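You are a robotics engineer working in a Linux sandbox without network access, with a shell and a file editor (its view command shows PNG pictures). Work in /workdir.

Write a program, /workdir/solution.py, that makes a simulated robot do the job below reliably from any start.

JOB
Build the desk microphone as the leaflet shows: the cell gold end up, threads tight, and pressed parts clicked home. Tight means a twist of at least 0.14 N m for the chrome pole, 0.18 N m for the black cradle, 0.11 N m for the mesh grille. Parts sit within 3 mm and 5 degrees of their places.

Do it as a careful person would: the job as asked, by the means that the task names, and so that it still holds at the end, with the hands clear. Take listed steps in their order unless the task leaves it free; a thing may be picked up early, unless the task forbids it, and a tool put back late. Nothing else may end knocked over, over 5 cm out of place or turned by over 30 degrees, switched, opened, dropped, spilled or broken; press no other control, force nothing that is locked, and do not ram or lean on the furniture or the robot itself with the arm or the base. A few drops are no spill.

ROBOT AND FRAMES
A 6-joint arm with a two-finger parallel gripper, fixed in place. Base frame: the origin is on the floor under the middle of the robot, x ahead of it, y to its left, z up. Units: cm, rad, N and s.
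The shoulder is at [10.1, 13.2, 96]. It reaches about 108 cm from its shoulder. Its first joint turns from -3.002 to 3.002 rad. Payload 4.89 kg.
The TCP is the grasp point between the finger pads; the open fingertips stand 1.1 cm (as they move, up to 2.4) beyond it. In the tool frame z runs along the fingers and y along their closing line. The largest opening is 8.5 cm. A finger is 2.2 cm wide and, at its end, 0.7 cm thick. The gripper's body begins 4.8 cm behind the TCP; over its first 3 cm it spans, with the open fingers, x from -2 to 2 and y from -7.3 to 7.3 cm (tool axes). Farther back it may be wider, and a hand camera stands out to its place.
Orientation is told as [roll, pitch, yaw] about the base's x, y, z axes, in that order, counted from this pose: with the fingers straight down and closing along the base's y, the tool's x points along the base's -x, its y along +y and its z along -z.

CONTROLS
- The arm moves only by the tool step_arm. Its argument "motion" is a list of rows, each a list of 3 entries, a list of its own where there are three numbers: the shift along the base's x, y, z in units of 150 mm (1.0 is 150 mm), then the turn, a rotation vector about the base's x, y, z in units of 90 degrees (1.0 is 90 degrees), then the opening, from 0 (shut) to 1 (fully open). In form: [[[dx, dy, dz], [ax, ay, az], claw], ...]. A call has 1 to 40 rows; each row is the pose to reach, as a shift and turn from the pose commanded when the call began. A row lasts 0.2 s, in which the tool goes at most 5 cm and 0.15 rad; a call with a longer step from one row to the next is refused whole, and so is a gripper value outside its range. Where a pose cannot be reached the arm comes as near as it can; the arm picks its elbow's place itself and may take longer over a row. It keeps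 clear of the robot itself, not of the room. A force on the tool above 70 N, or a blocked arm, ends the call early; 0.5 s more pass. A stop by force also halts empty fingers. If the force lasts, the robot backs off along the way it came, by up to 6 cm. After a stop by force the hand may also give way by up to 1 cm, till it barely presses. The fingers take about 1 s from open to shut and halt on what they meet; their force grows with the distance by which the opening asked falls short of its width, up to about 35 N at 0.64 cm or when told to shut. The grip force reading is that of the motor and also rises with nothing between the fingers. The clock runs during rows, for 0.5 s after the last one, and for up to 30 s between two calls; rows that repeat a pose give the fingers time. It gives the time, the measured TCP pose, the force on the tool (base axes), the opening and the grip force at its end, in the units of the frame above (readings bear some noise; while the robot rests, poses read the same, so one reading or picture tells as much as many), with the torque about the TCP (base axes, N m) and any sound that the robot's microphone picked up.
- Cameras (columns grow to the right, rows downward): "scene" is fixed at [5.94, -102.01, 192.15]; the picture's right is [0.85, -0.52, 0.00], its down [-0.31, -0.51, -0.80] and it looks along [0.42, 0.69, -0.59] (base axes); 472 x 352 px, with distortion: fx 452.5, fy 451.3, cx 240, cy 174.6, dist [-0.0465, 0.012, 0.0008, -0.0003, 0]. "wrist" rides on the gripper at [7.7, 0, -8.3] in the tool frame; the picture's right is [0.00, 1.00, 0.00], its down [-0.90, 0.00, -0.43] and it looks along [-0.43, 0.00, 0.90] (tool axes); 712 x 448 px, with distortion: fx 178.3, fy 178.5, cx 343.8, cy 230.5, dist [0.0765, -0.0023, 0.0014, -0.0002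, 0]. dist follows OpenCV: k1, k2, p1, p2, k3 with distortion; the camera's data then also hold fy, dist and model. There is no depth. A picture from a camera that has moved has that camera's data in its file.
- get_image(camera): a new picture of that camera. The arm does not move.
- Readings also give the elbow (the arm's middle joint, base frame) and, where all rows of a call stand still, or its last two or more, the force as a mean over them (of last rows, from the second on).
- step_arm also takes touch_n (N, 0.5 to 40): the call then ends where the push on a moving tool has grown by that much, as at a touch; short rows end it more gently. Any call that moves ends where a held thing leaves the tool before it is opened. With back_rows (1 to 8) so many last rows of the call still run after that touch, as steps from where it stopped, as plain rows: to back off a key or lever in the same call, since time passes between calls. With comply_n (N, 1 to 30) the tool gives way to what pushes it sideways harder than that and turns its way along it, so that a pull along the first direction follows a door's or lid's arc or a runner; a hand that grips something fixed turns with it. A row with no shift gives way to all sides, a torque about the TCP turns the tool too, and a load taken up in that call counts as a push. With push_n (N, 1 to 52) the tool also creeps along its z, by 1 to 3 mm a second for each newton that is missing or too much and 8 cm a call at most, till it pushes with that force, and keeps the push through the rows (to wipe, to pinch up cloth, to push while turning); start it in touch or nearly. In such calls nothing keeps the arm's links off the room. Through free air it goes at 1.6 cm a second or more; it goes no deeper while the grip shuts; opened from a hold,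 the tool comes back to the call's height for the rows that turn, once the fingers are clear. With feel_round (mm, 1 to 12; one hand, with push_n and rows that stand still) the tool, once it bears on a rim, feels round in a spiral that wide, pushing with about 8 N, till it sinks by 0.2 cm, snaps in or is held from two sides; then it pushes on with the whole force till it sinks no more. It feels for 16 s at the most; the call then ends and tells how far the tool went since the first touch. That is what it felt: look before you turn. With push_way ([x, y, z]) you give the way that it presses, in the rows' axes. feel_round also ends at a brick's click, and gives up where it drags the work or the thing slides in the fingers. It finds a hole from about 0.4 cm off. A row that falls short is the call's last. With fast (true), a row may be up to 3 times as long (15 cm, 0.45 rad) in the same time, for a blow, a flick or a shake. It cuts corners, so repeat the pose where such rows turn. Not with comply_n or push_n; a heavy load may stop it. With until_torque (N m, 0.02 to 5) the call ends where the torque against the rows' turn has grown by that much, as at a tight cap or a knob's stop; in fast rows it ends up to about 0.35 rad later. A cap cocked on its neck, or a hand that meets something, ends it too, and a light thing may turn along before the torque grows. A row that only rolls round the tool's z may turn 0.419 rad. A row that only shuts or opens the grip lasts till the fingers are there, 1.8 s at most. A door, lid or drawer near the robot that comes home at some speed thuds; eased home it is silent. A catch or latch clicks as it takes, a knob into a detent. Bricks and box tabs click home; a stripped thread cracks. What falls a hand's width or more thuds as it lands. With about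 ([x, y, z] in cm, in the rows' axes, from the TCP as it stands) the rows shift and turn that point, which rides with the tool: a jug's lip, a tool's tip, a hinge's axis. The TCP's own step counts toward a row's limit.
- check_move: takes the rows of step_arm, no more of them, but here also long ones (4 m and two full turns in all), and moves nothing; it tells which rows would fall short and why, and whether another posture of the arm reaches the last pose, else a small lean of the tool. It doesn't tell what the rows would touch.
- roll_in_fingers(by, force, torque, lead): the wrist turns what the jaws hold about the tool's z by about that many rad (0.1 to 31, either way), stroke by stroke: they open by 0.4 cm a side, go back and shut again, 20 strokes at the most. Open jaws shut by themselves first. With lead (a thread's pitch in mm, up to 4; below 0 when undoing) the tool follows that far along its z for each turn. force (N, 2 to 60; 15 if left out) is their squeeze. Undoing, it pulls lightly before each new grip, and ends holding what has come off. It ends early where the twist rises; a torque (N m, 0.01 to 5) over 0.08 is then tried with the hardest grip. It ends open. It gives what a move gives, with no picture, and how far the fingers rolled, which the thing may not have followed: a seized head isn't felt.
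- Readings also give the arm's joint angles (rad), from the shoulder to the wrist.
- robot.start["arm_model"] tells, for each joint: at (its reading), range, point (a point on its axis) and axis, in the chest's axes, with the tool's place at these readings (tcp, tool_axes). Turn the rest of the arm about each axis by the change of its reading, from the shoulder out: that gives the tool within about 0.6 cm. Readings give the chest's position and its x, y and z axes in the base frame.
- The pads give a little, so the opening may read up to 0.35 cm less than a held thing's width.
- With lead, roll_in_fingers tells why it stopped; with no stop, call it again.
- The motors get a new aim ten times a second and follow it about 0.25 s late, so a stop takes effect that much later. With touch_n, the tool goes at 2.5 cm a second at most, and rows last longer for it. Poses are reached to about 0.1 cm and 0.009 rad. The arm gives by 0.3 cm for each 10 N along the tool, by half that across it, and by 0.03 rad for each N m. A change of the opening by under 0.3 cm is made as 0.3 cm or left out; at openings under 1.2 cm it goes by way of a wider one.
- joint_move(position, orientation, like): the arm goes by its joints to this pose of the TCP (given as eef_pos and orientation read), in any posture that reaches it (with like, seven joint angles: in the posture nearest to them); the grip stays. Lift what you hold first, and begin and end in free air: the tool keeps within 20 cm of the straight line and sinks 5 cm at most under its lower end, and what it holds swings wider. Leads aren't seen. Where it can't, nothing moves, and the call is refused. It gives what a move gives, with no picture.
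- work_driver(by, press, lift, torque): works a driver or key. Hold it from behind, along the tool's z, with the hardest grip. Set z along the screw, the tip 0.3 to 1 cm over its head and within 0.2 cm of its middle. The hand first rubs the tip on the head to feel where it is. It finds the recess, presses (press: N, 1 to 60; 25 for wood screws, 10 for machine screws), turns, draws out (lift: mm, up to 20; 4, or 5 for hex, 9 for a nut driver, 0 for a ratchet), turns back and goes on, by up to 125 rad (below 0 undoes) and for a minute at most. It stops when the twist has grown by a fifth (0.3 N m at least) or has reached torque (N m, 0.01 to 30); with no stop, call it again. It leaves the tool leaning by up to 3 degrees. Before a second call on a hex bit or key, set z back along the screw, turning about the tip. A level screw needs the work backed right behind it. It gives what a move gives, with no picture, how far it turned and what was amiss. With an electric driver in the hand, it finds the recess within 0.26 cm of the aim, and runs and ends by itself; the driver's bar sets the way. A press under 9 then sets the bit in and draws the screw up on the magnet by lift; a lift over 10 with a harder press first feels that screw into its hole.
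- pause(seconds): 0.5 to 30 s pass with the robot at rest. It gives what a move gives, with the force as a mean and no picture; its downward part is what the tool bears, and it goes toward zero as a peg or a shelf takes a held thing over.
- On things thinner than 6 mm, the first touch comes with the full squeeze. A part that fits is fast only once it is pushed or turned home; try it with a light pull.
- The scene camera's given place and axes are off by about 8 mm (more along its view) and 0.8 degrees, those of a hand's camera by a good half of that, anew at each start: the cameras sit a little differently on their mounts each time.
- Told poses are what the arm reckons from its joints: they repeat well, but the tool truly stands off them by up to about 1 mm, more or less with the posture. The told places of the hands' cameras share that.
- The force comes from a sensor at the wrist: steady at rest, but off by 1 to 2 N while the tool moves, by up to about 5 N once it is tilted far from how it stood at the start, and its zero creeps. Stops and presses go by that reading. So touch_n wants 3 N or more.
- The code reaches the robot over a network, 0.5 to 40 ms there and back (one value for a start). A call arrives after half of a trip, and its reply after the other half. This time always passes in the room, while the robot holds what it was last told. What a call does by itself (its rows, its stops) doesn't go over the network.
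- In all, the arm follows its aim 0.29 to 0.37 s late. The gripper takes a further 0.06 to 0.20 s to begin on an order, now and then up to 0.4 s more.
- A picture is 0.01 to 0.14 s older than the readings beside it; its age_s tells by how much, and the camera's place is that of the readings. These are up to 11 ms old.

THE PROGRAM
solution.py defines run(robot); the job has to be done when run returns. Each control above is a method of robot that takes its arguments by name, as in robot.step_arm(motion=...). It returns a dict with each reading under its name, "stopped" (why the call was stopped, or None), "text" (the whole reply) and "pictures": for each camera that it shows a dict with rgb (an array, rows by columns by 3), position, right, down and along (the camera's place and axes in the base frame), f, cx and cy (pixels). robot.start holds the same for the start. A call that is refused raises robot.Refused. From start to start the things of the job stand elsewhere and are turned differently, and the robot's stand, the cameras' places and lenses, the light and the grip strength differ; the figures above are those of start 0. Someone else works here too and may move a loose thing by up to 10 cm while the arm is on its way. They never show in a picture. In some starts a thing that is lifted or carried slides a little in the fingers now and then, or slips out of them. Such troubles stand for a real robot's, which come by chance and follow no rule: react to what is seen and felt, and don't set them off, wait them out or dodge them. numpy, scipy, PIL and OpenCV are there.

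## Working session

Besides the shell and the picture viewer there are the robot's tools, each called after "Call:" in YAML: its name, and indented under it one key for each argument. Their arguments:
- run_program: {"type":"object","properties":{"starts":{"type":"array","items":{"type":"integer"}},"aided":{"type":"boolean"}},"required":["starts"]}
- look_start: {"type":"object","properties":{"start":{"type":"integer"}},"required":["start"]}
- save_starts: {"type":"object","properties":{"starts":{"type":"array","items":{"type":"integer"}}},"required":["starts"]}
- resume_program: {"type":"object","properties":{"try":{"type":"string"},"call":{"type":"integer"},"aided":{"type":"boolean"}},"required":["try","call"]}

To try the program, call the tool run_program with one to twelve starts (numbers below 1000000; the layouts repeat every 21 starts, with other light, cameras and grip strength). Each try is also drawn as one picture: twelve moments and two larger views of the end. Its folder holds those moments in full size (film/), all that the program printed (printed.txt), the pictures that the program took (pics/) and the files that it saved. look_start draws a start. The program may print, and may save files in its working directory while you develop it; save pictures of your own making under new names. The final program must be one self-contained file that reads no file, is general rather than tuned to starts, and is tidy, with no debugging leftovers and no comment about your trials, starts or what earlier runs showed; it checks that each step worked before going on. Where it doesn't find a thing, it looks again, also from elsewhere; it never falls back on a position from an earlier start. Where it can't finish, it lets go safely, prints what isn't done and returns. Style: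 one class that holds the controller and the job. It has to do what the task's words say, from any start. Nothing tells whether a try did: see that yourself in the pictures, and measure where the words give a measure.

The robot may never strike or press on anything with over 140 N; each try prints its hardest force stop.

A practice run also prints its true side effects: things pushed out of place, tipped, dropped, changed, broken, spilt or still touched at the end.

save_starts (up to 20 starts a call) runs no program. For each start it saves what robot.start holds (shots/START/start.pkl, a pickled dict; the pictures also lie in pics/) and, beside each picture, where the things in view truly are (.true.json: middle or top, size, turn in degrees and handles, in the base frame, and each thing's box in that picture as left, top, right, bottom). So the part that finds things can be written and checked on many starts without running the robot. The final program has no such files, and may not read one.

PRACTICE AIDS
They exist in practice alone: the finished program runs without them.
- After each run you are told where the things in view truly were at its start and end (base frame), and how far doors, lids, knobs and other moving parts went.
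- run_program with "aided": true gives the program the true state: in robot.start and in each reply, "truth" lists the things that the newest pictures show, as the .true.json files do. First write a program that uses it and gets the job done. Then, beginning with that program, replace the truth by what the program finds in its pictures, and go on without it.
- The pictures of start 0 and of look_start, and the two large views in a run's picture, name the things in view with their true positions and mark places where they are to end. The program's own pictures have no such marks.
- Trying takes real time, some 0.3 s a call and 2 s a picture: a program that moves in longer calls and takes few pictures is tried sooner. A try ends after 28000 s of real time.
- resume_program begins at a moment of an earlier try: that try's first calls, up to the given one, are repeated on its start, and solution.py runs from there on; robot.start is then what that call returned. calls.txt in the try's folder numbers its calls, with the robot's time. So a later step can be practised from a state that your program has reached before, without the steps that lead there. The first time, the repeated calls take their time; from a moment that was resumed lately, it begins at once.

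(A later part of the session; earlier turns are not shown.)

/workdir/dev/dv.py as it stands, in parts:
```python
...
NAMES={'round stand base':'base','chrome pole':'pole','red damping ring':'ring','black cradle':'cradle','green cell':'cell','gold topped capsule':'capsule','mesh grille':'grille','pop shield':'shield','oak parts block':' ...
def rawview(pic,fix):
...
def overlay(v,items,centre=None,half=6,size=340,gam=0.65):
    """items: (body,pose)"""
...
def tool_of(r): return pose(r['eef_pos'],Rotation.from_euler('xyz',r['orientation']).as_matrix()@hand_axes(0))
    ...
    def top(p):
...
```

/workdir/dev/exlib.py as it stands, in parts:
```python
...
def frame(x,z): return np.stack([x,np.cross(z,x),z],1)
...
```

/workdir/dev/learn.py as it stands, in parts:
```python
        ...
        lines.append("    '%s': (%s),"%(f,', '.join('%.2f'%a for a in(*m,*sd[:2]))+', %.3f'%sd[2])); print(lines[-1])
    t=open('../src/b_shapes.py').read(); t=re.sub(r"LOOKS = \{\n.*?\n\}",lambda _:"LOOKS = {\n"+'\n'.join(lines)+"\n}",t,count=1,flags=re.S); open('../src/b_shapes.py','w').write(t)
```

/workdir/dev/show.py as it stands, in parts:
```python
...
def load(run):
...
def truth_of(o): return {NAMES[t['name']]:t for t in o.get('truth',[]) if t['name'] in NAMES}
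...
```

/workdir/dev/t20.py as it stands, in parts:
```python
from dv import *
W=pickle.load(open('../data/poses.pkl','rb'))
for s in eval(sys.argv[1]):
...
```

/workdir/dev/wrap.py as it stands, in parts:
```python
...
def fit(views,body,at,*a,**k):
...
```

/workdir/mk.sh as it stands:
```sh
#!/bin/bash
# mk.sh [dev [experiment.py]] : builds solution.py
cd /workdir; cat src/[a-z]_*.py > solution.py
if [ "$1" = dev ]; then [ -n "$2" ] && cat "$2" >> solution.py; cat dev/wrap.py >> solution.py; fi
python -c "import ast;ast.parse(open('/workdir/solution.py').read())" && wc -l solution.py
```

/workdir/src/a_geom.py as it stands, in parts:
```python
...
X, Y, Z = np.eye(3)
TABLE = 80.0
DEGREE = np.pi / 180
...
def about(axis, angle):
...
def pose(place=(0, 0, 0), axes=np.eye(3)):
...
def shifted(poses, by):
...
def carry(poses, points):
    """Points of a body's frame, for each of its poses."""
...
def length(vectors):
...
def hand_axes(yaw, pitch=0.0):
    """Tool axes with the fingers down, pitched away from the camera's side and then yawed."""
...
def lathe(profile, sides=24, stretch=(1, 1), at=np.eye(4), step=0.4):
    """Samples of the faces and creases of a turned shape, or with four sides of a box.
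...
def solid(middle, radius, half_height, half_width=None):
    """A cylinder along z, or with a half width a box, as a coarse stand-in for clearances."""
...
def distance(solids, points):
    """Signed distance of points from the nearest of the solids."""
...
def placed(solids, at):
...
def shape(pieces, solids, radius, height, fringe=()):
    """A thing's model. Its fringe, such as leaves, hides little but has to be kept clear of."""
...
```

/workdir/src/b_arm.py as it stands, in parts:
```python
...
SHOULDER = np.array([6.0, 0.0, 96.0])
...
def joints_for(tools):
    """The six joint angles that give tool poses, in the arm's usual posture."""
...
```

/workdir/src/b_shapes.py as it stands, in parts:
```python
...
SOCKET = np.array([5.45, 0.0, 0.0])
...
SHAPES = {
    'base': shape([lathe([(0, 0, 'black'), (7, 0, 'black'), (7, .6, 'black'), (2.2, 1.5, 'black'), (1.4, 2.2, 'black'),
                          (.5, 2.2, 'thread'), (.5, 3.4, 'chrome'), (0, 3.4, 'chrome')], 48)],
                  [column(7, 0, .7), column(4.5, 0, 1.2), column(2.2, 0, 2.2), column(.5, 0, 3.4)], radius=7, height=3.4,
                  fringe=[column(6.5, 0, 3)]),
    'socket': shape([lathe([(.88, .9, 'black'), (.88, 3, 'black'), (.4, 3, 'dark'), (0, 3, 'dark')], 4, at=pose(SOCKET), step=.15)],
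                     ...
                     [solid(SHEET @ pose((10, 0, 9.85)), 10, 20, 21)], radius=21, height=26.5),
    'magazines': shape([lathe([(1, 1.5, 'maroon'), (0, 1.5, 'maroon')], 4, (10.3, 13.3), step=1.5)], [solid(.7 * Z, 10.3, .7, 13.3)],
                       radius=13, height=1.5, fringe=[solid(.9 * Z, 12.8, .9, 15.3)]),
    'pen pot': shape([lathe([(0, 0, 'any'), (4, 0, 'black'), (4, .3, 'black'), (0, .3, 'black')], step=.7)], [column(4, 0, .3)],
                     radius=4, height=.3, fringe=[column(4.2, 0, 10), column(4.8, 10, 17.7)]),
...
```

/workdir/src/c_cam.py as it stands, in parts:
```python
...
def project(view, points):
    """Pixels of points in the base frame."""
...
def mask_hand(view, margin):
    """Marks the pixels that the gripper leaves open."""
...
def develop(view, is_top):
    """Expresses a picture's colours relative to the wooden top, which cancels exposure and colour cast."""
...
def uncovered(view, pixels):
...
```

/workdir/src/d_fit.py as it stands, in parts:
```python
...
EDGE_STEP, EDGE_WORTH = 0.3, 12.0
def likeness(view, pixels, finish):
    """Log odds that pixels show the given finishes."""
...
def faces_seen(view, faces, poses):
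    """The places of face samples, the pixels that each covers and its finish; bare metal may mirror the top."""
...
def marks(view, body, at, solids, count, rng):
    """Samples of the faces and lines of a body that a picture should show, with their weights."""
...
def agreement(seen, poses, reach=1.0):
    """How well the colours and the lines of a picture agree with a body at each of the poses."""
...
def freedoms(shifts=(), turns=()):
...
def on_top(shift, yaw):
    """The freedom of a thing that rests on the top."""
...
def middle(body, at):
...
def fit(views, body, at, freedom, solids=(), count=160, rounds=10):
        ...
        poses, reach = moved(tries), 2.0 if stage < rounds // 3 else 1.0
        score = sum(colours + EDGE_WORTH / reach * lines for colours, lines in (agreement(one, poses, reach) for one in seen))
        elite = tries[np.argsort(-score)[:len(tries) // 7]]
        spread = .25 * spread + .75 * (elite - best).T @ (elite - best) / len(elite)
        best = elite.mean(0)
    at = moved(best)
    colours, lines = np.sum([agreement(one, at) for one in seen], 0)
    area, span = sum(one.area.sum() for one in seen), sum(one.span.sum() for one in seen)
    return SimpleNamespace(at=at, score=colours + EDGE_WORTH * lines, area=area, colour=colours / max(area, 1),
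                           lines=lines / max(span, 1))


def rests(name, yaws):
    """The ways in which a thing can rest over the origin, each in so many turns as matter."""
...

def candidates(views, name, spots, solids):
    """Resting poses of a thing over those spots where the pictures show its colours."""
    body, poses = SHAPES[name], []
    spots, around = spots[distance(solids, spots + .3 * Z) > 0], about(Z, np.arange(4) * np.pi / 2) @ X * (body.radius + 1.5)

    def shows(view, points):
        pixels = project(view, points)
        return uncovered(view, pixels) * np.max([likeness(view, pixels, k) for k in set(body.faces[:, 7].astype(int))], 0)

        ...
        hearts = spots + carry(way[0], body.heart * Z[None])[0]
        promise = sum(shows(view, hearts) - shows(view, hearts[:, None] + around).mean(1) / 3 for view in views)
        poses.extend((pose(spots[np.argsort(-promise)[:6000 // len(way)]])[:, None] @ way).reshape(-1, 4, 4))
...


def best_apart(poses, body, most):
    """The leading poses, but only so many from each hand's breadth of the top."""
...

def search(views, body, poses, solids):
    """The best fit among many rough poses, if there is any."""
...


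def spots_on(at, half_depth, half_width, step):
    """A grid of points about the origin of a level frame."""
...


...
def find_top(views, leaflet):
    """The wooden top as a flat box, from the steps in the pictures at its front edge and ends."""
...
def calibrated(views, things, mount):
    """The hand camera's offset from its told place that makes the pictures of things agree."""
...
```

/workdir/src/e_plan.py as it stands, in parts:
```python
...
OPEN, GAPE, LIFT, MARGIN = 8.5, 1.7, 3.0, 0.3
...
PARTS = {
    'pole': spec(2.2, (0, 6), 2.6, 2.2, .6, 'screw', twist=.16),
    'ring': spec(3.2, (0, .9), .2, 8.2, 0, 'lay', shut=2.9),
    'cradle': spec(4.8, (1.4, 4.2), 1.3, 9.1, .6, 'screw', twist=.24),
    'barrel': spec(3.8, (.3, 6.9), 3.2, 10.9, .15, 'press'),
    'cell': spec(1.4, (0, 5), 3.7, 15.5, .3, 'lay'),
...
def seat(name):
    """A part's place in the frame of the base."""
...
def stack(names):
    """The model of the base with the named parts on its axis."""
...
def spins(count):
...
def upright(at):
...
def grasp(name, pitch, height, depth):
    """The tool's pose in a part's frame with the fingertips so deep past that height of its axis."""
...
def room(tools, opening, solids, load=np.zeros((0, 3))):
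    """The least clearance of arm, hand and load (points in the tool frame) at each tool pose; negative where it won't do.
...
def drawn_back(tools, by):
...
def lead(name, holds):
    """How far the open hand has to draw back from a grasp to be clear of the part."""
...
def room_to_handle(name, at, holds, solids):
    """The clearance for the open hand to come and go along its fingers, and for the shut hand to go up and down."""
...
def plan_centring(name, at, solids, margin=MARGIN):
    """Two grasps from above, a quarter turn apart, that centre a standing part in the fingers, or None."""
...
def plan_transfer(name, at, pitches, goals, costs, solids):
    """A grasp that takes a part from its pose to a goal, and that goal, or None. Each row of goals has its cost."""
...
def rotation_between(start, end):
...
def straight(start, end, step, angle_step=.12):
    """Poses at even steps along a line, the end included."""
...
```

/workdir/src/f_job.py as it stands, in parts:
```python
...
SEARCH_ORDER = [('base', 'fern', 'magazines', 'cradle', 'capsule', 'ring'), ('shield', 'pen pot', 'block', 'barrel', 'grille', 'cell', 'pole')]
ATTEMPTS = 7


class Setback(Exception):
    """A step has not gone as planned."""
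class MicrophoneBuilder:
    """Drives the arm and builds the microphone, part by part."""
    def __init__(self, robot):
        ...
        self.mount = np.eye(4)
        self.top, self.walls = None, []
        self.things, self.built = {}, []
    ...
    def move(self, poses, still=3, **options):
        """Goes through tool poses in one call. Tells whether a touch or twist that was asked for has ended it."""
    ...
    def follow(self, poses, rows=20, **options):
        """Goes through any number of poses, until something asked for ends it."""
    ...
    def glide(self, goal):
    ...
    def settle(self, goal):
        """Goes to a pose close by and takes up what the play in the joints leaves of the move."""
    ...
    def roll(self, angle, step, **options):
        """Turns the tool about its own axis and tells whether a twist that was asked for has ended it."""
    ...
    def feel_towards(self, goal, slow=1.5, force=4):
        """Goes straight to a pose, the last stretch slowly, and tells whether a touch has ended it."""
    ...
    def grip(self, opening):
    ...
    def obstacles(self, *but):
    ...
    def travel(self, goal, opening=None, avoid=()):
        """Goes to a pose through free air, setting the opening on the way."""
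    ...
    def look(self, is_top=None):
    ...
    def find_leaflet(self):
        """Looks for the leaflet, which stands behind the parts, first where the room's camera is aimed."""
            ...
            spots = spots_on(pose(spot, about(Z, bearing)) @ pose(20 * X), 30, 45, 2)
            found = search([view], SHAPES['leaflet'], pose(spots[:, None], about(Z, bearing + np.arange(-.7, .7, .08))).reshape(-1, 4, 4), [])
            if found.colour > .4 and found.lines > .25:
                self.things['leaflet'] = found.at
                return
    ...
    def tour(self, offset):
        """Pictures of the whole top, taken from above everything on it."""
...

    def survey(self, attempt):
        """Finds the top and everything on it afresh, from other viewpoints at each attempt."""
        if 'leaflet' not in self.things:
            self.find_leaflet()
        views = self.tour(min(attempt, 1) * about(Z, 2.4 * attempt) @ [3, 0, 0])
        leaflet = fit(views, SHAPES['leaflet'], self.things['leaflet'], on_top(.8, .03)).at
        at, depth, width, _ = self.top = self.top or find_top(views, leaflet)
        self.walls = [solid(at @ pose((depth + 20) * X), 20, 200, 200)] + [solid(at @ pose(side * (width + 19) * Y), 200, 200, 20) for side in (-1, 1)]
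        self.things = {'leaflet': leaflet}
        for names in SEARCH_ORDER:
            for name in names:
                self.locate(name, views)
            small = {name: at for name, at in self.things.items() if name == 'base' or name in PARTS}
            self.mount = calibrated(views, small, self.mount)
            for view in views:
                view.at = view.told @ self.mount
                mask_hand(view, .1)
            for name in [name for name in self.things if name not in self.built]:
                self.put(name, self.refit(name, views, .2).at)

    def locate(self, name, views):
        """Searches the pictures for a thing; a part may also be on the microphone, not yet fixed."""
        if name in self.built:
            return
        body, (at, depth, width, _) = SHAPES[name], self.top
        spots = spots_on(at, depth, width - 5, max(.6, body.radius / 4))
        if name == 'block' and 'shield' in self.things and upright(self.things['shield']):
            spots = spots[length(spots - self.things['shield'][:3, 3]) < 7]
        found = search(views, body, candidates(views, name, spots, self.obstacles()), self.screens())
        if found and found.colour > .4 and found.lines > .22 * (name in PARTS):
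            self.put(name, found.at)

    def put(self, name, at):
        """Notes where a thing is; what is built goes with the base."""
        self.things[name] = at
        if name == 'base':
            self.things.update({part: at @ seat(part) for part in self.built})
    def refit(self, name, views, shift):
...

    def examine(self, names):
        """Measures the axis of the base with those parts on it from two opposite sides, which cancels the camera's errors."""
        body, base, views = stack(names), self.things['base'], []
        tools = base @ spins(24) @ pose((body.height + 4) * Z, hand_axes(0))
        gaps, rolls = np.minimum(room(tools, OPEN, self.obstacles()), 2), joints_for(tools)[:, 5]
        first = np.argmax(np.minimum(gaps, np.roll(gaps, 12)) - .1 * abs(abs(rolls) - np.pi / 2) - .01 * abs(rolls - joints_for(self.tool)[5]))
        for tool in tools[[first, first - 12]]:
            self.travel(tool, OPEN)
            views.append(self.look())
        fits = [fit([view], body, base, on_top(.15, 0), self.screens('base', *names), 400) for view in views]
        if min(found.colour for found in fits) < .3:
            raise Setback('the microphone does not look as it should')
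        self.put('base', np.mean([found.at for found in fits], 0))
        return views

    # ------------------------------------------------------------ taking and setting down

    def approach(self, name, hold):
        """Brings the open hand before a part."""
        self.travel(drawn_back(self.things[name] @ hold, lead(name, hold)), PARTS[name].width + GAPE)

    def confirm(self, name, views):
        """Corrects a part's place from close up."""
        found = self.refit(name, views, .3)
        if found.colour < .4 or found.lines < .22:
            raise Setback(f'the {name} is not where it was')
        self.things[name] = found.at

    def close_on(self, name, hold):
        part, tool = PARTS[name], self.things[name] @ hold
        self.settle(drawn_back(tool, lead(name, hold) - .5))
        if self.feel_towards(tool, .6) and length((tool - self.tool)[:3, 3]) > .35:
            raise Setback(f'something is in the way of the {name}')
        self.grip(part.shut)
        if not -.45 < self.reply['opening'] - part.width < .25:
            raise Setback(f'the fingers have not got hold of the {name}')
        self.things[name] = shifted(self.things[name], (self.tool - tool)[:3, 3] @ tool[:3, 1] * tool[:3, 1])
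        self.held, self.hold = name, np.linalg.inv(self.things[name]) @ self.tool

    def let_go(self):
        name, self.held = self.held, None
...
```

```bash
cd /workdir; python - <<'E'
p='src/f_job.py'; s=open(p).read()
a=s.index("    def examine(")
s=s[:a]+'''    def examine(self, names):
        """Measures the axis of the base with those parts on it from two opposite sides, which cancels the camera's errors."""
        body, base, views = stack(names), self.things['base'], []
        tools = base @ spins(24) @ pose((body.height + 4) * Z, hand_axes(0))
        gaps, rolls = np.minimum(room(tools, OPEN, self.obstacles()), 2), joints_for(tools)[:, 5]
        first = np.argmax(np.minimum(gaps, np.roll(gaps, 12)) - .1 * abs(abs(rolls) - np.pi / 2) - .01 * abs(rolls - joints_for(self.tool)[5]))
        for tool in tools[[first, first - 12]]:
            self.travel(tool, OPEN)
            views.append(self.look())
        fits = [fit([view], body, base, on_top(.15, 0), self.screens('base', *names), 400) for view in views]
        if min(found.colour for found in fits) < .3:
            raise Setback('the microphone does not look as it should')
        self.put('base', np.mean([found.at for found in fits], 0))
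        return views

    def study(self, point, away):
        """Slanting pictures of a point from up to three sides that lie far apart."""
        tools = drawn_back(pose(point) @ spins(24) @ pose(0 * Z, hand_axes(0, .6)), away)
        tools = tools[room(tools, 6, self.obstacles()) > 1.5]
        if not len(tools):
            raise Setback('there is no room for a close look')
        sides = tools[:, :3, 2] * [1, 1, 0]
        apart = length(sides[:, None] - sides) ** .5
        trio = np.unravel_index(np.argmax(apart[:, :, None] + apart[:, None] + apart), apart.shape + (len(tools),))
        views = []
        for tool in sorted(tools[list(set(trio))], key=lambda tool: joints_for(tool)[5]):
            self.travel(tool, 6)
            views.append(self.look())
        return views

    def find_socket(self):
        """Finds which way the base is turned, and gives the frame in which the socket lies as it is seen."""
        body, base, rng = SHAPES['socket'], self.things['base'], np.random.default_rng(0)
        views, screens = self.study(base[:3, 3] + 2 * Z, 15), self.screens()

        def score(at):
            seen = [marks(view, body, at, screens, 200, rng) for view in views]
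            colours, lines = np.sum([agreement(one, at, 1.5) for one in seen], 0)
            return colours / sum(one.area.sum() + 1 for one in seen) + 8 * lines / sum(one.span.sum() + 1 for one in seen)

        base = max(base @ spins(90), key=score)
        views += self.study(carry(base, SOCKET + 2.5 * Z[None])[0], 7)
        found = fit(views, body, base, on_top(0, .02), screens, 400)
        if found.colour < .4 or found.lines < .22:
            raise Setback('the socket is not to be seen')
        self.put('base', found.at)

    # ------------------------------------------------------------ taking and setting down

    def approach(self, name, hold):
        """Brings the open hand before a part."""
        self.travel(drawn_back(self.things[name] @ hold, lead(name, hold)), PARTS[name].width + GAPE)

    def confirm(self, name, views):
        """Corrects a part's place from close up."""
        found = self.refit(name, views, .3)
        if found.colour < .4 or found.lines < .22:
            raise Setback(f'the {name} is not where it was')
        self.things[name] = found.at

    def close_on(self, name, hold):
        part, tool = PARTS[name], self.things[name] @ hold
        before = drawn_back(tool, lead(name, hold) - .5)
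        self.settle(before)
        blocked = self.feel_towards(tool, .6) and length((tool - self.tool)[:3, 3]) > .35
        if not blocked:
            self.grip(part.shut)
        if blocked or not -.45 < self.reply['opening'] - part.width < .25:
            self.grip(part.width + GAPE)
            self.glide(before)
            raise Setback(f'the fingers have not got hold of the {name}')
        self.things[name] = shifted(self.things[name], (self.tool - tool)[:3, 3] @ tool[:3, 1] * tool[:3, 1])
        self.held, self.hold = name, np.linalg.inv(self.things[name]) @ self.tool

    def let_go(self):
        name, self.held = self.held, None
        self.grip(PARTS[name].width + GAPE)
        self.glide(drawn_back(self.tool, lead(name, self.hold)))

    def take(self, name, holds, views=()):
        """Picks a part up with the last of the grasps; those before it only centre it."""
        self.approach(name, holds[0])
        self.confirm(name, [self.look(), *views])
        for hold, following in zip(holds, holds[1:]):
            self.close_on(name, hold)
            self.let_go()
            self.approach(name, following)
        self.close_on(name, holds[-1])
        self.sight_held(self.look())
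        self.glide(shifted(self.tool, LIFT * Z))

    def sight_held(self, view):
        """Where the held part appears in the tool's frame. It can only slide and swivel between the pads."""
        across, closing, along = view.tool[:3, :3].T
        found = fit([view], SHAPES[self.held], view.tool @ np.linalg.inv(self.hold), freedoms([.2 * across, .2 * along, .03 * closing], [.04 * closing]),
                    count=400, rounds=12)
        return np.linalg.inv(view.tool) @ found.at

    def set_down(self, goal):
        name = self.held
        self.travel(shifted(goal @ self.hold, LIFT * Z))
        self.sight_held(self.look())
        self.feel_towards(shifted(goal @ self.hold, -Z), 2)
        self.things[name] = goal
        self.let_go()

    def free_spots(self, name):
        """Spots for setting a part down, the roomiest and nearest first, with what each costs."""
        at, depth, width, _ = self.top
        spots = spots_on(at, depth - 5, width - 6, 2)
        spots = spots[length((spots - SHOULDER)[:, :2]) < 88]
        gaps = distance(self.obstacles(name), spots[:, None] + np.outer([.5, 4, 9], Z)).min(1) - SHAPES[name].radius
        costs = .5 * np.maximum(6 - gaps, 0) + .03 * length(spots - self.things[name][:3, 3])
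        best = [k for k in np.argsort(costs) if gaps[k] > 1.5]
        return spots[best], costs[best]

    def plan_shift(self, name):
        """A grasp and a goal that stand a part on a free spot, or else lay it down so that it can be stood up next."""
        at, solids = self.things[name], self.obstacles(name)
        spots, costs = self.free_spots(name)
        keep = list(islice((k for k, spot in enumerate(spots) if plan_centring(name, pose(spot), solids, .45) is not None), 20))
        goals = pose(spots[keep])[:, None] @ spins(16)
        plan = plan_transfer(name, at, (0, 12, 24, 35, 45, 55, 65, 80), goals, costs[keep], solids)
        if plan or name == 'ring':
            return plan
        goals, costs = (pose(spots[:60])[:, None] @ rests(name, 12)[1]).reshape(-1, 4, 4), np.repeat(costs[:60], 12)
        raising = grasp(name, 50 * DEGREE, np.mean(PARTS[name].stretch), -.5)
        keep = np.flatnonzero(room_to_handle(name, goals, raising, solids) > 1.3)[:80]
        return plan_transfer(name, at, (60, 75, 83, 90, 97, 105, 120, 135), goals[keep, None] @ spins(48), costs[keep], solids)

    def fetch(self, name):
        """Takes a round part from above, centred; first stands it up where it lies or is hard to get at."""
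        for _ in range(5):
            holds = plan_centring(name, self.things[name], self.obstacles(name))
            if holds is not None:
                return self.take(name, holds)
            plan = self.plan_shift(name)
            if not plan:
                break
            self.take(name, [plan[0]])
            self.set_down(plan[1])
        raise Setback(f'the {name} cannot be got at')

    def fetch_shield(self):
        """Takes the shield by its sleeve in a way that suits the socket, and gives the tool's pose with it seated."""
        self.find_socket()
        base, views = self.things['base'], self.study(carry(self.things['shield'], 3 * Z[None])[0], 8)
        self.confirm('shield', views)
        solids = self.obstacles('shield', 'base') + placed(SHAPES['base'].solids + SHAPES['socket'].solids, base)
        plan = plan_transfer('shield', self.things['shield'], (30, 37, 45, 55), (base @ seat('shield') @ spins(2))[None], np.zeros(1), solids)
        if not plan:
            raise Setback('the shield cannot be got at')
        self.take('shield', [plan[0]], views)
        return plan[1] @ self.hold

    # ------------------------------------------------------------ fitting

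    def rise(self):
        """How far the held part is above its seat."""
        return (self.tool @ np.linalg.inv(self.hold))[2, 3] - TABLE - PARTS[self.held].seat

    def rolls(self):
        """Poses of the tool with the held part seated, over the longest clear sweep of the wrist in the screwing sense."""
        name = self.held
        tool = self.things['base'] @ seat(name) @ self.hold
        tools = self.things['base'] @ seat(name) @ pose(0 * Z, about(Z, joints_for(tool)[5] - np.arange(-2.8, 2.81, .07))) @ self.hold
        clear = room(tools, PARTS[name].width + GAPE, self.obstacles(name, 'base', *self.built)) > .8
        return max(np.split(tools[clear], np.flatnonzero(np.diff(np.flatnonzero(clear)) > 1) + 1), key=len)

    def offer(self, name, seated):
        """Carries the held part over its seat and lowers it till it bears."""
        part, over = PARTS[name], (SHAPES['socket'] if name == 'shield' else stack(self.built)).height - PARTS[name].seat
        self.travel(shifted(seated, (over + 2.5) * Z))
        view = self.look()
        self.sight_held(view)
        self.refit('base', [view], .2)
        self.settle(shifted(seated, (over + .6) * Z))
        self.feel_towards(shifted(seated, -.6 * Z), over + 1.2)
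        if self.rise() > part.loose + .17:
            self.move([self.tool], push_n=8, feel_round=4, push_way=[0, 0, -1])
            self.move([self.tool], 8, push_n=1, push_way=[0, 0, -1])
        if self.rise() > part.loose + .35:
            raise Setback(f'the {name} does not go in')

    def screw(self, name, sweep):
        part, (first, last) = PARTS[name], joints_for(sweep[[0, -1]])[:, 5]
        for _ in range(int(7 * 2 * np.pi / (last - first)) + 1):
            if self.roll(last - joints_for(self.tool)[5], .07, push_n=6, until_torque=part.twist):
                return
            height = self.tool[2, 3]
            self.held = None
            self.grip(part.width + GAPE)
            self.roll(first - joints_for(self.tool)[5], .35)
            self.settle(shifted(sweep[0], (height - sweep[0, 2, 3]) * Z))
            self.grip(part.shut)
            self.held = name
        raise Setback(f'the {name} does not get tight')

    def press(self, name):
        self.follow(straight(self.tool, shifted(self.tool, -1.3 * Z), .05), 30, touch_n=27)
        if 'snap' not in self.reply['text']:
            raise Setback(f'the {name} has not clicked')

    def assemble(self, name):
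        part = PARTS[name]
        if name not in self.things:
            raise Setback(f'the {name} is not to be seen')
        if name == 'shield':
            self.offer(name, self.fetch_shield())
        else:
            self.fetch(name)
            sweep = self.rolls()
            self.offer(name, sweep[0] if part.fixing == 'screw' else sweep[np.argmin(length(rotation_between(self.tool, sweep)))])
        if part.fixing == 'screw':
            self.screw(name, sweep)
        elif part.fixing == 'press':
            self.press(name)
        self.things[name] = self.things['base'] @ seat(name)
        self.let_go()
        views = self.study(carry(self.things[name], 3 * Z[None])[0], 8) if name == 'shield' else self.examine(self.built + [name])
        fit(views, SHAPES[name], self.things['base'] @ seat(name), freedoms([.2 * Z]), self.screens(name))
        self.built.append(name)
        self.put('base', self.things['base'])

    def back_off(self):
        """Puts back what is held, or lets go of it where it is stuck, and gets the hand clear."""
        if self.held and not self.feel_towards(shifted(self.tool, LIFT * Z), .6, 8):
            self.set_down(self.things[self.held])
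        elif self.held:
            self.let_go()
        elif self.opening < self.reply['opening'] + .1 and self.opening < 3:
            self.grip(self.reply['opening'] + GAPE)

    def build(self):
        lost = True
        for name in PARTS:
            for attempt in range(ATTEMPTS):
                try:
                    if lost:
                        self.back_off()
                        self.survey(attempt)
                        self.examine([part for part in self.built if part != 'shield'])
                    lost = True
                    self.assemble(name)
                    lost = False
                    break
                except Setback as setback:
                    print(f'{name}: {setback}')
            else:
                return


def run(robot):
    MicrophoneBuilder(robot).build()
'''
s=s.replace("ATTEMPTS = 7","ATTEMPTS = 3")
open(p,'w').write(s)
E
./mk.sh dev
```

```text
1257 solution.py
```

Call:
run_program:
  starts: [4]
  aided: true

```text
start 4: the program ran to its end; ended at 265 s after 90 calls; force stops 0; side effects: none; picture: runs/024_start4/film.png
truly, at the start (base frame, cm): round stand base middle [84.7, 16.6, 81.7], turned -87.0 degrees; red damping ring middle [76.6, 2.8, 80.4], turned -116.0 degrees; green cell middle [82.9, 0.1, 82.5], turned 140.0 degrees; chrome pole middle [90.9, 3.2, 81.1], turned 102.0 degrees; black cradle middle [88.6, 33.4, 82.1], turned -5.0 degrees; microphone barrel middle [79.8, 28.8, 84.3], turned -71.0 degrees; gold topped capsule middle [82.6, 35.0, 81.5], turned 90.0 degrees; mesh grille middle [80.3, 43.2, 82.1], turned 114.0 degrees; pop shield middle [78.8, -16.2, 92.1], turned -1.0 degrees
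truly, at the end (base frame, cm): round stand base middle [84.7, 16.6, 81.7], turned -87.0 degrees; red damping ring middle [76.6, 2.8, 80.4], turned -116.0 degrees; green cell middle [82.9, 0.1, 82.5], turned 140.0 degrees; chrome pole middle [91.9, -10.9, 83.9], turned -102.0 degrees; black cradle middle [88.6, 33.4, 82.1], turned -5.0 degrees; microphone barrel middle [79.8, 28.8, 84.3], turned -71.0 degrees; gold topped capsule middle [82.6, 35.0, 81.5], turned 90.0 degrees; mesh grille middle [80.3, 43.2, 82.1], turned 114.0 degrees; pop shield middle [78.8, -16.2, 92.1], turned -1.0 degrees; paperback middle [93.0, -40.0, 81.7], turned -63.0 degrees; paperback middle [93.0, -40.0, 80.6], turned 51.0 degrees; oak parts block middle [78.9, -11.0, 81.1], turned -91.0 degrees; pen middle [102.6, -11.5, 87.5], turned 29.0 degrees; pen middle [104.9, -12.8, 87.5], turned 91.0 degrees; pencil middle [102.3, -8.4, 88.9], turned -29.0 degrees; pen pot middle [105.0, -10.0, 84.9], turned -90.0 degrees
truly, parts that move: top sideboard drawer slides from 0 (shut) to 308 (open) mm: 0 at the start, 0 to 0 on the way, 0 at the end
pole: the pole has left the fingers
pole: the pole cannot be got at
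pole: the fingers have not got hold of the pole
calls 56 pics 34 cpu 89 wall 147
```

```bash
cd /workdir/dev; python show.py 024 "^\(|setback|back_off" | cut -c1-230;  python show.py 024 "survey.*fit" | grep pole | cut -c1-200
```

```text
25 (pole)/fetch/take/approach/travel 14  t76 [90.45  5.32 86.15] q6 1.35 F [-1.0, 0.4, 0.5] Tz 0.06 w 3.95 
26 (pole)/fetch/take/confirm/refit FIT pole moved [0.1 2.6 0. ] 0.4deg err [0.5 2.6 0. ] tilt 90 col 1.45 lin 0.43 area 1570
27 (pole)/fetch/take/close_on/settle/glide 4  t78 [90.54  5.38 85.68] q6 1.35 F [-0.9, 0.5, 0.3] Tz 0.05 w 3.95 
28 (pole)/fetch/take/close_on/feel_towards 14 touch_n=4 t81 [90.81  4.03 82.98] q6 1.34 F [-0.8, 0.9, 0.8] Tz 0.04 w 3.95 
29 (pole)/fetch/take/close_on/grip 1  t82 [90.81  4.02 82.99] q6 1.34 F [-1.0, 0.7, 1.0] Tz 0.06 w 2.2 
30 (pole)/fetch/take/sight_held FIT pole moved [  6.  -22.6 -10.4] 5.1deg err [  5.3 -20.  -10.4] tilt 90 col 1.61 lin 0.37 area 1597
31 (pole)/fetch/take/glide 6  t84 [90.81  4.02 85.91] q6 1.34 F [-0.7, 0.7, -1.2] Tz 0.01 w 2.2 
32 (pole)/fetch/set_down/travel 23  t90 [90.22 -8.59 97.09] q6 1.19 F [1.9, -0.6, -4.9] Tz 0.22 w 2.2 
33 (pole)/fetch/set_down/travel 10  t92 [ 91.09 -12.87  88.11] q6 1.17 F [4.5, -1.7, 8.1] Tz 0.24 w 0.91 
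33 (pole)/fetch/set_down/travel SETBACK ('the pole has left the fingers',)
34 back_off/grip 1  t94 [ 91.08 -12.88  88.11] q6 1.17 F [1.7, -0.7, -4.2] Tz 0.26 w 2.64 
57 (pole)/fetch SETBACK ('the pole cannot be got at',)
81 (pole)/fetch/take/approach/travel 23  t249 [ 86.92  -1.77 110.06] q6 0.05 F [0.3, 0.1, 0.3] Tz -0.02 w 3.91 
82 (pole)/fetch/take/approach/travel 23  t254 [ 83.   -32.01 100.43] q6 -2.30 F [0.4, -0.3, 0.6] Tz 0.01 w 3.91 
83 (pole)/fetch/take/approach/travel 9  t257 [ 81.53 -31.08  85.94] q6 -2.30 F [0.5, -0.2, 0.7] Tz 0.01 w 3.91 
84 (pole)/fetch/take/confirm/refit FIT pole moved [ 0.3 -6.5  0. ] 1.9deg err [-101.8 -217.8  -28. ] tilt 0 col 1.09 lin 0.37 area 2249
85 (pole)/fetch/take/close_on/settle/glide 4  t258 [ 81.64 -31.76  85.43] q6 -2.26 F [0.1, 0.1, 0.6] Tz -0.01 w 3.91 
86 (pole)/fetch/take/close_on/settle/glide 4  t260 [ 81.61 -31.74  85.54] q6 -2.27 F [0.6, 0.2, 0.3] Tz 0.01 w 3.91 
87 (pole)/fetch/take/close_on/settle/glide 4  t261 [ 81.61 -31.74  85.44] q6 -2.27 F [0.5, 0.0, 0.5] Tz -0.01 w 3.91 
88 (pole)/fetch/take/close_on/feel_towards 12 touch_n=4 t263 [ 81.52 -31.79  84.54] q6 -2.27 F [0.2, -0.2, 1.2] Tz 0.01 w 3.91 row 4: touch
89 (pole)/fetch/take/close_on/grip 1  t264 [ 81.53 -31.79  84.54] q6 -2.27 F [0.3, -0.1, 1.1] Tz -0.01 w 3.91 
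90 (pole)/fetch/take/close_on/glide 4  t265 [ 81.6  -31.71  85.52] q6 -2.26 F [0.6, -0.3, 0.0] Tz -0.01 w 3.91 
90 (pole)/fetch/take/close_on SETBACK ('the fingers have not got hold of the pole',)
18 survey/refit FIT pole moved [-0.2 -0.4  0. ] 0.1deg err [0.4 0.  0. ] tilt 90 col 1.96 lin 0.49 area 1639
51 survey/refit FIT pole moved [-0.   0.3  0. ] 0.1deg err [ 29.9 459.  -28. ] tilt 0 col 1.38 lin 0.46 area 1453
74 survey/refit FIT pole moved [ 0.1 -0.8  0. ] 0.2deg err [-102.1 -211.4  -28. ] tilt 0 col 1.08 lin 0.58 area 964
```

```bash
cd /workdir/dev; cat >> show.py <<'E'
def views_of(log,pat,mount=None):
    """(index, view, truth, state) of the pictures whose label matches"""
    out=[]; last=None; k=0; leaf=[l[4]['things']['leaflet'] for l in log if l[4] and 'leaflet' in l[4].get('things',{})][-1]; inv=np.linalg.inv(leaf)
    for n,kw,o,w,st in log:
        if n in('get_image','step_arm'): k+=1
        if n in('step_arm','start'): last=o
        if n=='get_image' and re.search(pat,'/'.join(w)):
            v=rawview(o['pictures']['wrist'],np.zeros(6)); v.at=v.told@(st['mount'] if mount is None else mount); v.tool=tool_of(last); v.opening=last['opening']; mask_hand(v,.15)
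            develop(v,lambda p:(lambda q:(q[:,0]>-29)&(q[:,0]<-10)&(np.abs(q[:,1])<45))(carry(inv,p))); v.k=k; v.truth=truth_of(o); v.st=st; v.label='/'.join(w); out.append(v)
    return out
E
python - <<'E'
from show import *
log=load('024'); V=views_of(log,'tour'); V=V[8:16]; th=log[-1][4]['things']
at=pose([91.9,-10.9,80]); b=SHAPES['pole']; sol=[x for k,a in th.items() if k!='pole' for x in placed(SHAPES[k].solids,a)]
f=fit(V,b,at,on_top(.2,0),sol); print(f.at[:3,3],f.colour,f.lines,f.area,(f.colour+8*f.lines)*f.area**.2)
ims=[overlay(v,[(b,f.at)],half=9,size=300) for v in V]
cv2.imwrite('/tmp/o.png',np.vstack([np.hstack(ims[:4]),np.hstack(ims[4:]),np.hstack([cv2.resize(V[k].rgb[:,:,::-1],(600,377)) for k in(5,6)])]))
print([t for t in log[-3][2].get('truth',[]) if 'paper' in t['name']])
for l in log:
    x=[t for t in l[2].get('truth',[]) if 'paper' in t['name']]
    if x: print(x); break
E
```

```text
[ 91.83 -10.84  80.  ] 0.7379057453826133 0.45256200394251217 1185.5566337543005 17.951953884501325
[{'name': 'paperback', 'centre': [93.0, -40.0, 81.7], 'size': [1.0, 20.0, 26.0], 'yaw': -38.0, 'tilt': 90, 'foot_top_z': [81.2, 82.2]}, {'name': 'paperback', 'centre': [93.0, -40.0, 80.6], 'size': [1.2, 21.0, 28.0], 'yaw': -36.0, 'tilt': 90, 'foot_top_z': [80.0, 81.2]}]
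[{'name': 'paperback', 'centre': [93.0, -40.0, 81.7], 'size': [1.0, 20.0, 26.0], 'yaw': -63.0, 'tilt': 90, 'foot_top_z': [81.2, 82.2]}, {'name': 'paperback', 'centre': [93.0, -40.0, 80.6], 'size': [1.2, 21.0, 28.0], 'yaw': 76.0, 'tilt': 90, 'foot_top_z': [80.0, 81.2]}]
```

View /tmp/o.png

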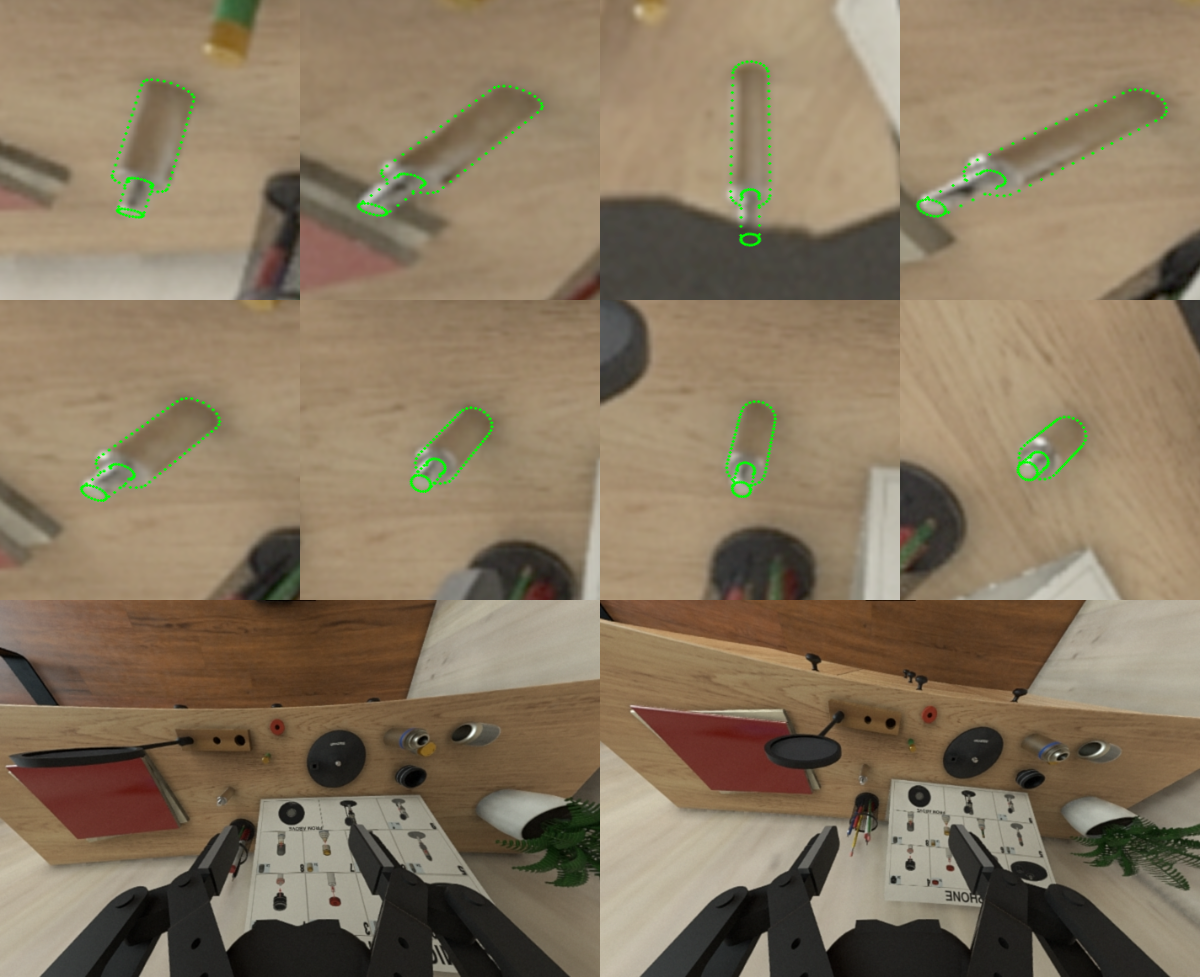

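```bash
cd /workdir/dev; python - <<'E'
from dv import *
for s in range(0,21,2):
    log=pickle.load(open(f'/workdir/data/survey{s}.pkl','rb')); S={}
    for n,kw,o in log:
        for t in o.get('truth',[]):
            if t['name'] not in NAMES and 'pen' not in t['name']: S[(t['name'],tuple(t['size']))]=(t['centre'],t['foot_top_z'])
    print(s,S)
E
```

```text
0 {}
2 {}
4 {}
6 {}
8 {}
10 {}
12 {}
14 {}
16 {}
18 {}
20 {}
```

```bash
cd /workdir; python - <<'E'
p='src/b_shapes.py'; s=open(p).read()
a=s.index("    'magazines'"); b=s.index("    'pen pot'")
s=s[:a]+"""    'books': shape([lathe([(1, 2.2, 'maroon'), (0, 2.2, 'maroon')], 4, (10, 13), step=1.5)], [solid(1.1 * Z, 10, 1.1, 13)],
                   radius=13, height=2.2, fringe=[solid(1.2 * Z, 12.8, 1.2, 15.8)]),
"""+s[b:]
open(p,'w').write(s)
p='src/d_fit.py'; s=open(p).read()
s=s.replace("'magazines'","'books'")
s=s.replace('''def candidates(views, name, spots, solids):
    """Resting poses of a thing over those spots where the pictures show its colours."""''','''def gain(measure, views, before):
    """By how much more pictures show of something than those taken before."""
    return sum(map(measure, views)) - sum(map(measure, before))


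def candidates(views, before, name, spots, solids):
    """Resting poses of a thing over those spots where the pictures show its colours."""''')
s=s.replace("promise = sum(shows(view, hearts) - shows(view, hearts[:, None] + around).mean(1) / 3 for view in views)","promise = gain(lambda view: shows(view, hearts) - shows(view, hearts[:, None] + around).mean(1) / 3, views, before)")
a=s.index("def search("); b=s.index("def spots_on")
s=s[:a]+'''def search(views, before, body, poses, solids):
    """The best fit among many rough poses, if there is any. What the pictures taken before show as well doesn't count."""
    rng, found = np.random.default_rng(0), []

    def colour_score(view):
        points, area, finish = faces_seen(view, faces, poses)
        pixels = project(view, points)
        return np.sum(area / faces[:, 6] * uncovered(view, pixels) * likeness(view, pixels, finish), 1)

    for count in (30, 200):
        faces = body.faces[rng.choice(len(body.faces), count, p=body.faces[:, 6] / body.faces[:, 6].sum())]
        poses = best_apart(poses[np.argsort(-gain(colour_score, views, before))], body, 60)[:800]
    while len(poses) and len(found) < 6:
        one = fit(views, body, poses[0], on_top(.4 + body.radius / 20, .15), solids, 100, 6)
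        earlier = fit(before, body, one.at, on_top(.1, 0), solids, 100, 2).quality if before else 0
        found.append((one.quality - max(earlier, 0), one.area, one.at))
        poses = poses[(length(middle(body, poses) - middle(body, poses[0])) > 3) | (abs(poses[:, :3, 2] @ poses[0, :3, 2]) < .7)]
    novelty, _, best = max(found, key=lambda one: one[0] * one[1] ** .2, default=(0, 0, None))
    if novelty < 1.2:
        return None
    turned_round = pose(middle(body, best)) @ pose(0 * Z, about(Z, np.pi)) @ shifted(best, -middle(body, best))
    return max((fit(views, body, at, on_top(.3 + body.radius / 50, .05), solids) for at in (best, turned_round)),
               key=lambda one: one.score)


'''+s[b:]
s=s.replace('''    return SimpleNamespace(at=at, score=colours + EDGE_WORTH * lines, area=area, colour=colours / max(area, 1),
                           lines=lines / max(span, 1))''','''    colour, sharpness = colours / max(area, 1), lines / max(span, 1)
    return SimpleNamespace(at=at, score=colours + EDGE_WORTH * lines, area=area, colour=colour, lines=sharpness,
                           quality=colour + 8 * sharpness)''')
open(p,'w').write(s)
p='src/f_job.py'; s=open(p).read()
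s=s.replace("'magazines'","'books'")
s=s.replace("found = search([view], SHAPES['leaflet'],","found = search([view], [], SHAPES['leaflet'],").replace("if found.colour > .4 and found.lines > .25:\n                self.things['leaflet']","if found and found.colour > .4 and found.lines > .25:\n                self.things['leaflet']")
s=s.replace("self.top, self.walls = None, []","self.top, self.walls, self.first_views = None, [], []")
a=s.index("    def survey("); b=s.index("    def put(")
s=s[:a]+'''    def survey(self, attempt):
        """Finds the top and everything on it, from other viewpoints at later attempts."""
        if 'leaflet' not in self.things:
            self.find_leaflet()
        views = self.tour((attempt > 2) * about(Z, 2.4 * attempt) @ [3, 0, 0])
        self.put('leaflet', self.refit('leaflet', views, .8).at)
        at, depth, width, _ = self.top = self.top or find_top(views, self.things['leaflet'])
        self.walls = [solid(at @ pose((depth + 20) * X), 20, 200, 200)] + [solid(at @ pose(side * (width + 19) * Y), 200, 200, 20) for side in (-1, 1)]
        for name in [name for name in self.things if name not in ('leaflet', *self.built)]:
            if not plain_to_see(name, self.refit(name, views, .2)):
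                del self.things[name]
        for names in SEARCH_ORDER:
            for name in names:
                if name not in self.things:
                    self.locate(name, views)
            small = {name: at for name, at in self.things.items() if name == 'base' or name in PARTS}
            self.mount = calibrated(views, small, self.mount)
            for view in views + self.first_views:
                view.at = view.told @ self.mount
                mask_hand(view, .1)
            for name in [name for name in self.things if name not in self.built]:
                self.put(name, self.refit(name, views, .2).at)
        self.first_views = self.first_views or views

    def locate(self, name, views):
        """Searches the pictures for a thing, first among what is new in them."""
        body, (at, depth, width, _) = SHAPES[name], self.top
        spots = spots_on(at, depth, width - 5, max(.6, body.radius / 4))
        if name == 'block' and 'shield' in self.things and upright(self.things['shield']):
            spots = spots[length(spots - self.things['shield'][:3, 3]) < 7]
        for before in [self.first_views] * bool(self.first_views) + [[]]:
            found = search(views, before, body, candidates(views, before, name, spots, self.obstacles()), self.screens())
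            if found and plain_to_see(name, found):
                return self.put(name, found.at)

'''+s[b:]
s=s.replace('''class Setback(Exception):''','''def plain_to_see(name, found):
    """Whether a fit shows the thing; the parts have to show their lines as well as their colours."""
    return found.colour > .3 and (found.lines > .22 or name not in PARTS)


class Setback(Exception):''')
s=s.replace("        if found.colour < .4 or found.lines < .22:\n            raise Setback(f'the {name} is not where it was')","        if not plain_to_see(name, found):\n            raise Setback(f'the {name} is not where it was')")
s=s.replace('''            self.glide(before)
            raise''','''            self.glide(before)
            del self.things[name]
            raise''')
s=s.replace("ATTEMPTS = 3","ATTEMPTS = 5")
open(p,'w').write(s)
E
sed -i "s/W=pickle.load(open('..\/data\/poses.pkl','rb'))/W=poses()/" dev/plan1.py dev/plan2.py dev/t20.py; cat >> dev/dv.py <<'E'
def poses():
    W=pickle.load(open('/workdir/data/poses.pkl','rb'))
    for A in W.values(): A['books']=A.pop('magazines')
    return W
E
cd dev; python - <<'E'
from show import *
log=load('024'); V=views_of(log,'tour',log[-1][4]['mount']); 
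class R: start={}
b=MicrophoneBuilder(R); th=dict(log[-1][4]['things']); th['books']=th.pop('magazines'); del th['pole']; b.things=th
b.top=find_top(V[:8],th['leaflet']); b.first_views=V[:8]
for W in V[8:16],V[16:24]:
    b.things.pop('pole',0); t=time.time(); b.locate('pole',W); print(b.things.get('pole'),time.time()-t)
E
```

```text
Traceback (most recent call last):
  File "<stdin>", line 4, in <module>
KeyError: 'magazines'
```

```bash
cd /workdir/dev; python - <<'E'
from show import *
log=load('024'); V=views_of(log,'tour',log[-1][4]['mount']); 
class R: start={}
b=MicrophoneBuilder(R); th=dict(log[-1][4]['things']); print({k:v[:3,3] for k,v in th.items()}); del th['pole']; b.things=th
b.top=find_top(V[:8],th['leaflet'])
for sl in slice(0,8),slice(8,16):
    sp=spots_on(b.top[0],b.top[1],b.top[2]-5,13/4); f=search(V[sl],[],SHAPES['books'],candidates(V[sl],[],'books',sp,b.obstacles()),b.screens()); print(f and (f.at[:3,3],f.colour,f.lines))
b.first_views=V[:8]
for W in V[8:16],V[16:24]:
    b.things.pop('pole',0); t=time.time(); b.locate('pole',W); print(b.things.get('pole'),time.time()-t)
E
python show.py 024 "survey.*fit" | head -22 | cut -c1-200
```

```text
{'leaflet': array([104.03,  18.23,  80.  ]), 'base': array([84.64, 16.68, 80.  ]), 'fern': array([99.25, 59.58, 80.  ]), 'cradle': array([88.37, 33.36, 80.  ]), 'capsule': array([82.5, 35.1, 80. ]), 'ring': array([76.53,  2.85, 80.  ]), 'shield': array([ 78.78, -16.16,  80.8 ]), 'pen pot': array([105.05, -10.04,  80.  ]), 'block': array([ 78.9 , -10.84,  80.  ]), 'barrel': array([79.69, 28.81, 80.  ]), 'grille': array([79.69, 40.73, 82.15]), 'cell': array([82.85,  0.17, 80.  ]), 'pole': array([ 81.19, -28.77,  81.1 ])}
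(array([ 93.09, -39.82,  80.  ]), np.float64(2.7475677453810174), np.float64(0.0))
(array([ 93.22, -39.8 ,  80.  ]), np.float64(2.649393826638291), np.float64(0.0))
[[ -0.99  -0.13   0.    91.89]
 [  0.13  -0.99   0.   -10.8 ]
 [  0.     0.     1.    80.  ]
 [  0.     0.     0.     1.  ]] 4.01587176322937
[[  1.     0.02   0.    91.83]
 [ -0.02   1.     0.   -10.88]
 [  0.     0.     1.    80.  ]
 [  0.     0.     0.     1.  ]] 4.096781492233276
18 survey FIT leaflet moved [0.5 1.6 0. ] 2.3deg err None tilt None col 0.73 lin 0.50 area 58170
18 survey/refit FIT leaflet moved [-5.  -4.2  0. ] 1.2deg err None tilt None col 1.06 lin 0.44 area 54883
18 survey/refit FIT base moved [-4.3 -1.1  0. ] 0.0deg err [-1.   1.1  0. ] tilt 0 col 2.64 lin 0.55 area 15524
18 survey/refit FIT fern moved [2.3 0.9 0. ] 0.0deg err None tilt None col 2.09 lin 0.31 area 8684
18 survey/refit FIT cradle moved [-1.5 -2.7  0. ] 0.0deg err [-2.3 -0.2  0. ] tilt 0 col 2.53 lin 0.46 area 2796
18 survey/refit FIT capsule moved [-1.8 -0.8  0. ] 0.0deg err [-0.5  1.3  0. ] tilt 0 col 1.42 lin 0.49 area 1187
18 survey/refit FIT ring moved [-4.5  0.8  0. ] 0.0deg err [-1.   1.1  0.5] tilt 0 col 2.76 lin 0.63 area 933
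18 survey/refit FIT leaflet moved [0.8 0.8 0. ] 0.5deg err None tilt None col 1.16 lin 0.43 area 53413
18 survey/refit FIT base moved [-0.4 -0.3  0. ] 0.0deg err [-1.4  0.9  0. ] tilt 0 col 2.64 lin 0.56 area 15512
18 survey/refit FIT fern moved [-0.6  0.9  0. ] 0.0deg err None tilt None col 2.08 lin 0.31 area 8660
18 survey/refit FIT cradle moved [-0.5 -0.2  0. ] 0.0deg err [-2.8 -0.4  0. ] tilt 0 col 2.59 lin 0.46 area 2707
18 survey/refit FIT capsule moved [-0.5 -0.1  0. ] 0.0deg err [-1.1  1.2  0. ] tilt 0 col 1.64 lin 0.51 area 1121
18 survey/refit FIT ring moved [-0.2 -0.4  0. ] 0.0deg err [-1.2  0.7  0.5] tilt 0 col 2.77 lin 0.63 area 933
18 survey/refit FIT shield moved [-0.1 -0.4  0. ] 0.4deg err [-0.9  0.8  0.5] tilt 0 col 2.14 lin 0.59 area 3818
18 survey/refit FIT pen pot moved [-0.  -0.4  0. ] 0.0deg err None tilt None col 1.02 lin 0.47 area 2234
18 survey/refit FIT block moved [-0.2 -0.4  0. ] 0.0deg err [-0.7  1.4  0. ] tilt 0 col 2.11 lin 0.38 area 7092
18 survey/refit FIT barrel moved [-0.3 -0.2  0. ] 0.0deg err [-1.6  0.2  0. ] tilt 0 col 1.21 lin 0.46 area 3779
18 survey/refit FIT grille moved [-0.7 -0.2  0. ] 0.0deg err [-1.1  1.4  0.5] tilt 90 col 2.12 lin 0.44 area 2931
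18 survey/refit FIT cell moved [-0.3 -0.4  0. ] 0.0deg err [-0.9  0.8  0. ] tilt 0 col 2.82 lin 0.54 area 618
18 survey/refit FIT pole moved [-0.2 -0.4  0. ] 0.1deg err [0.4 0.  0. ] tilt 90 col 1.96 lin 0.49 area 1639
51 survey FIT leaflet moved [ 0.3 -0.6  0. ] 0.0deg err None tilt None col 0.91 lin 0.44 area 54789
51 survey/refit FIT leaflet moved [ 0.2 -0.5  0. ] 0.1deg err None tilt None col 1.17 lin 0.44 area 51795
```

```bash
cd /workdir; ./mk.sh dev
```

```text
1275 solution.py
```

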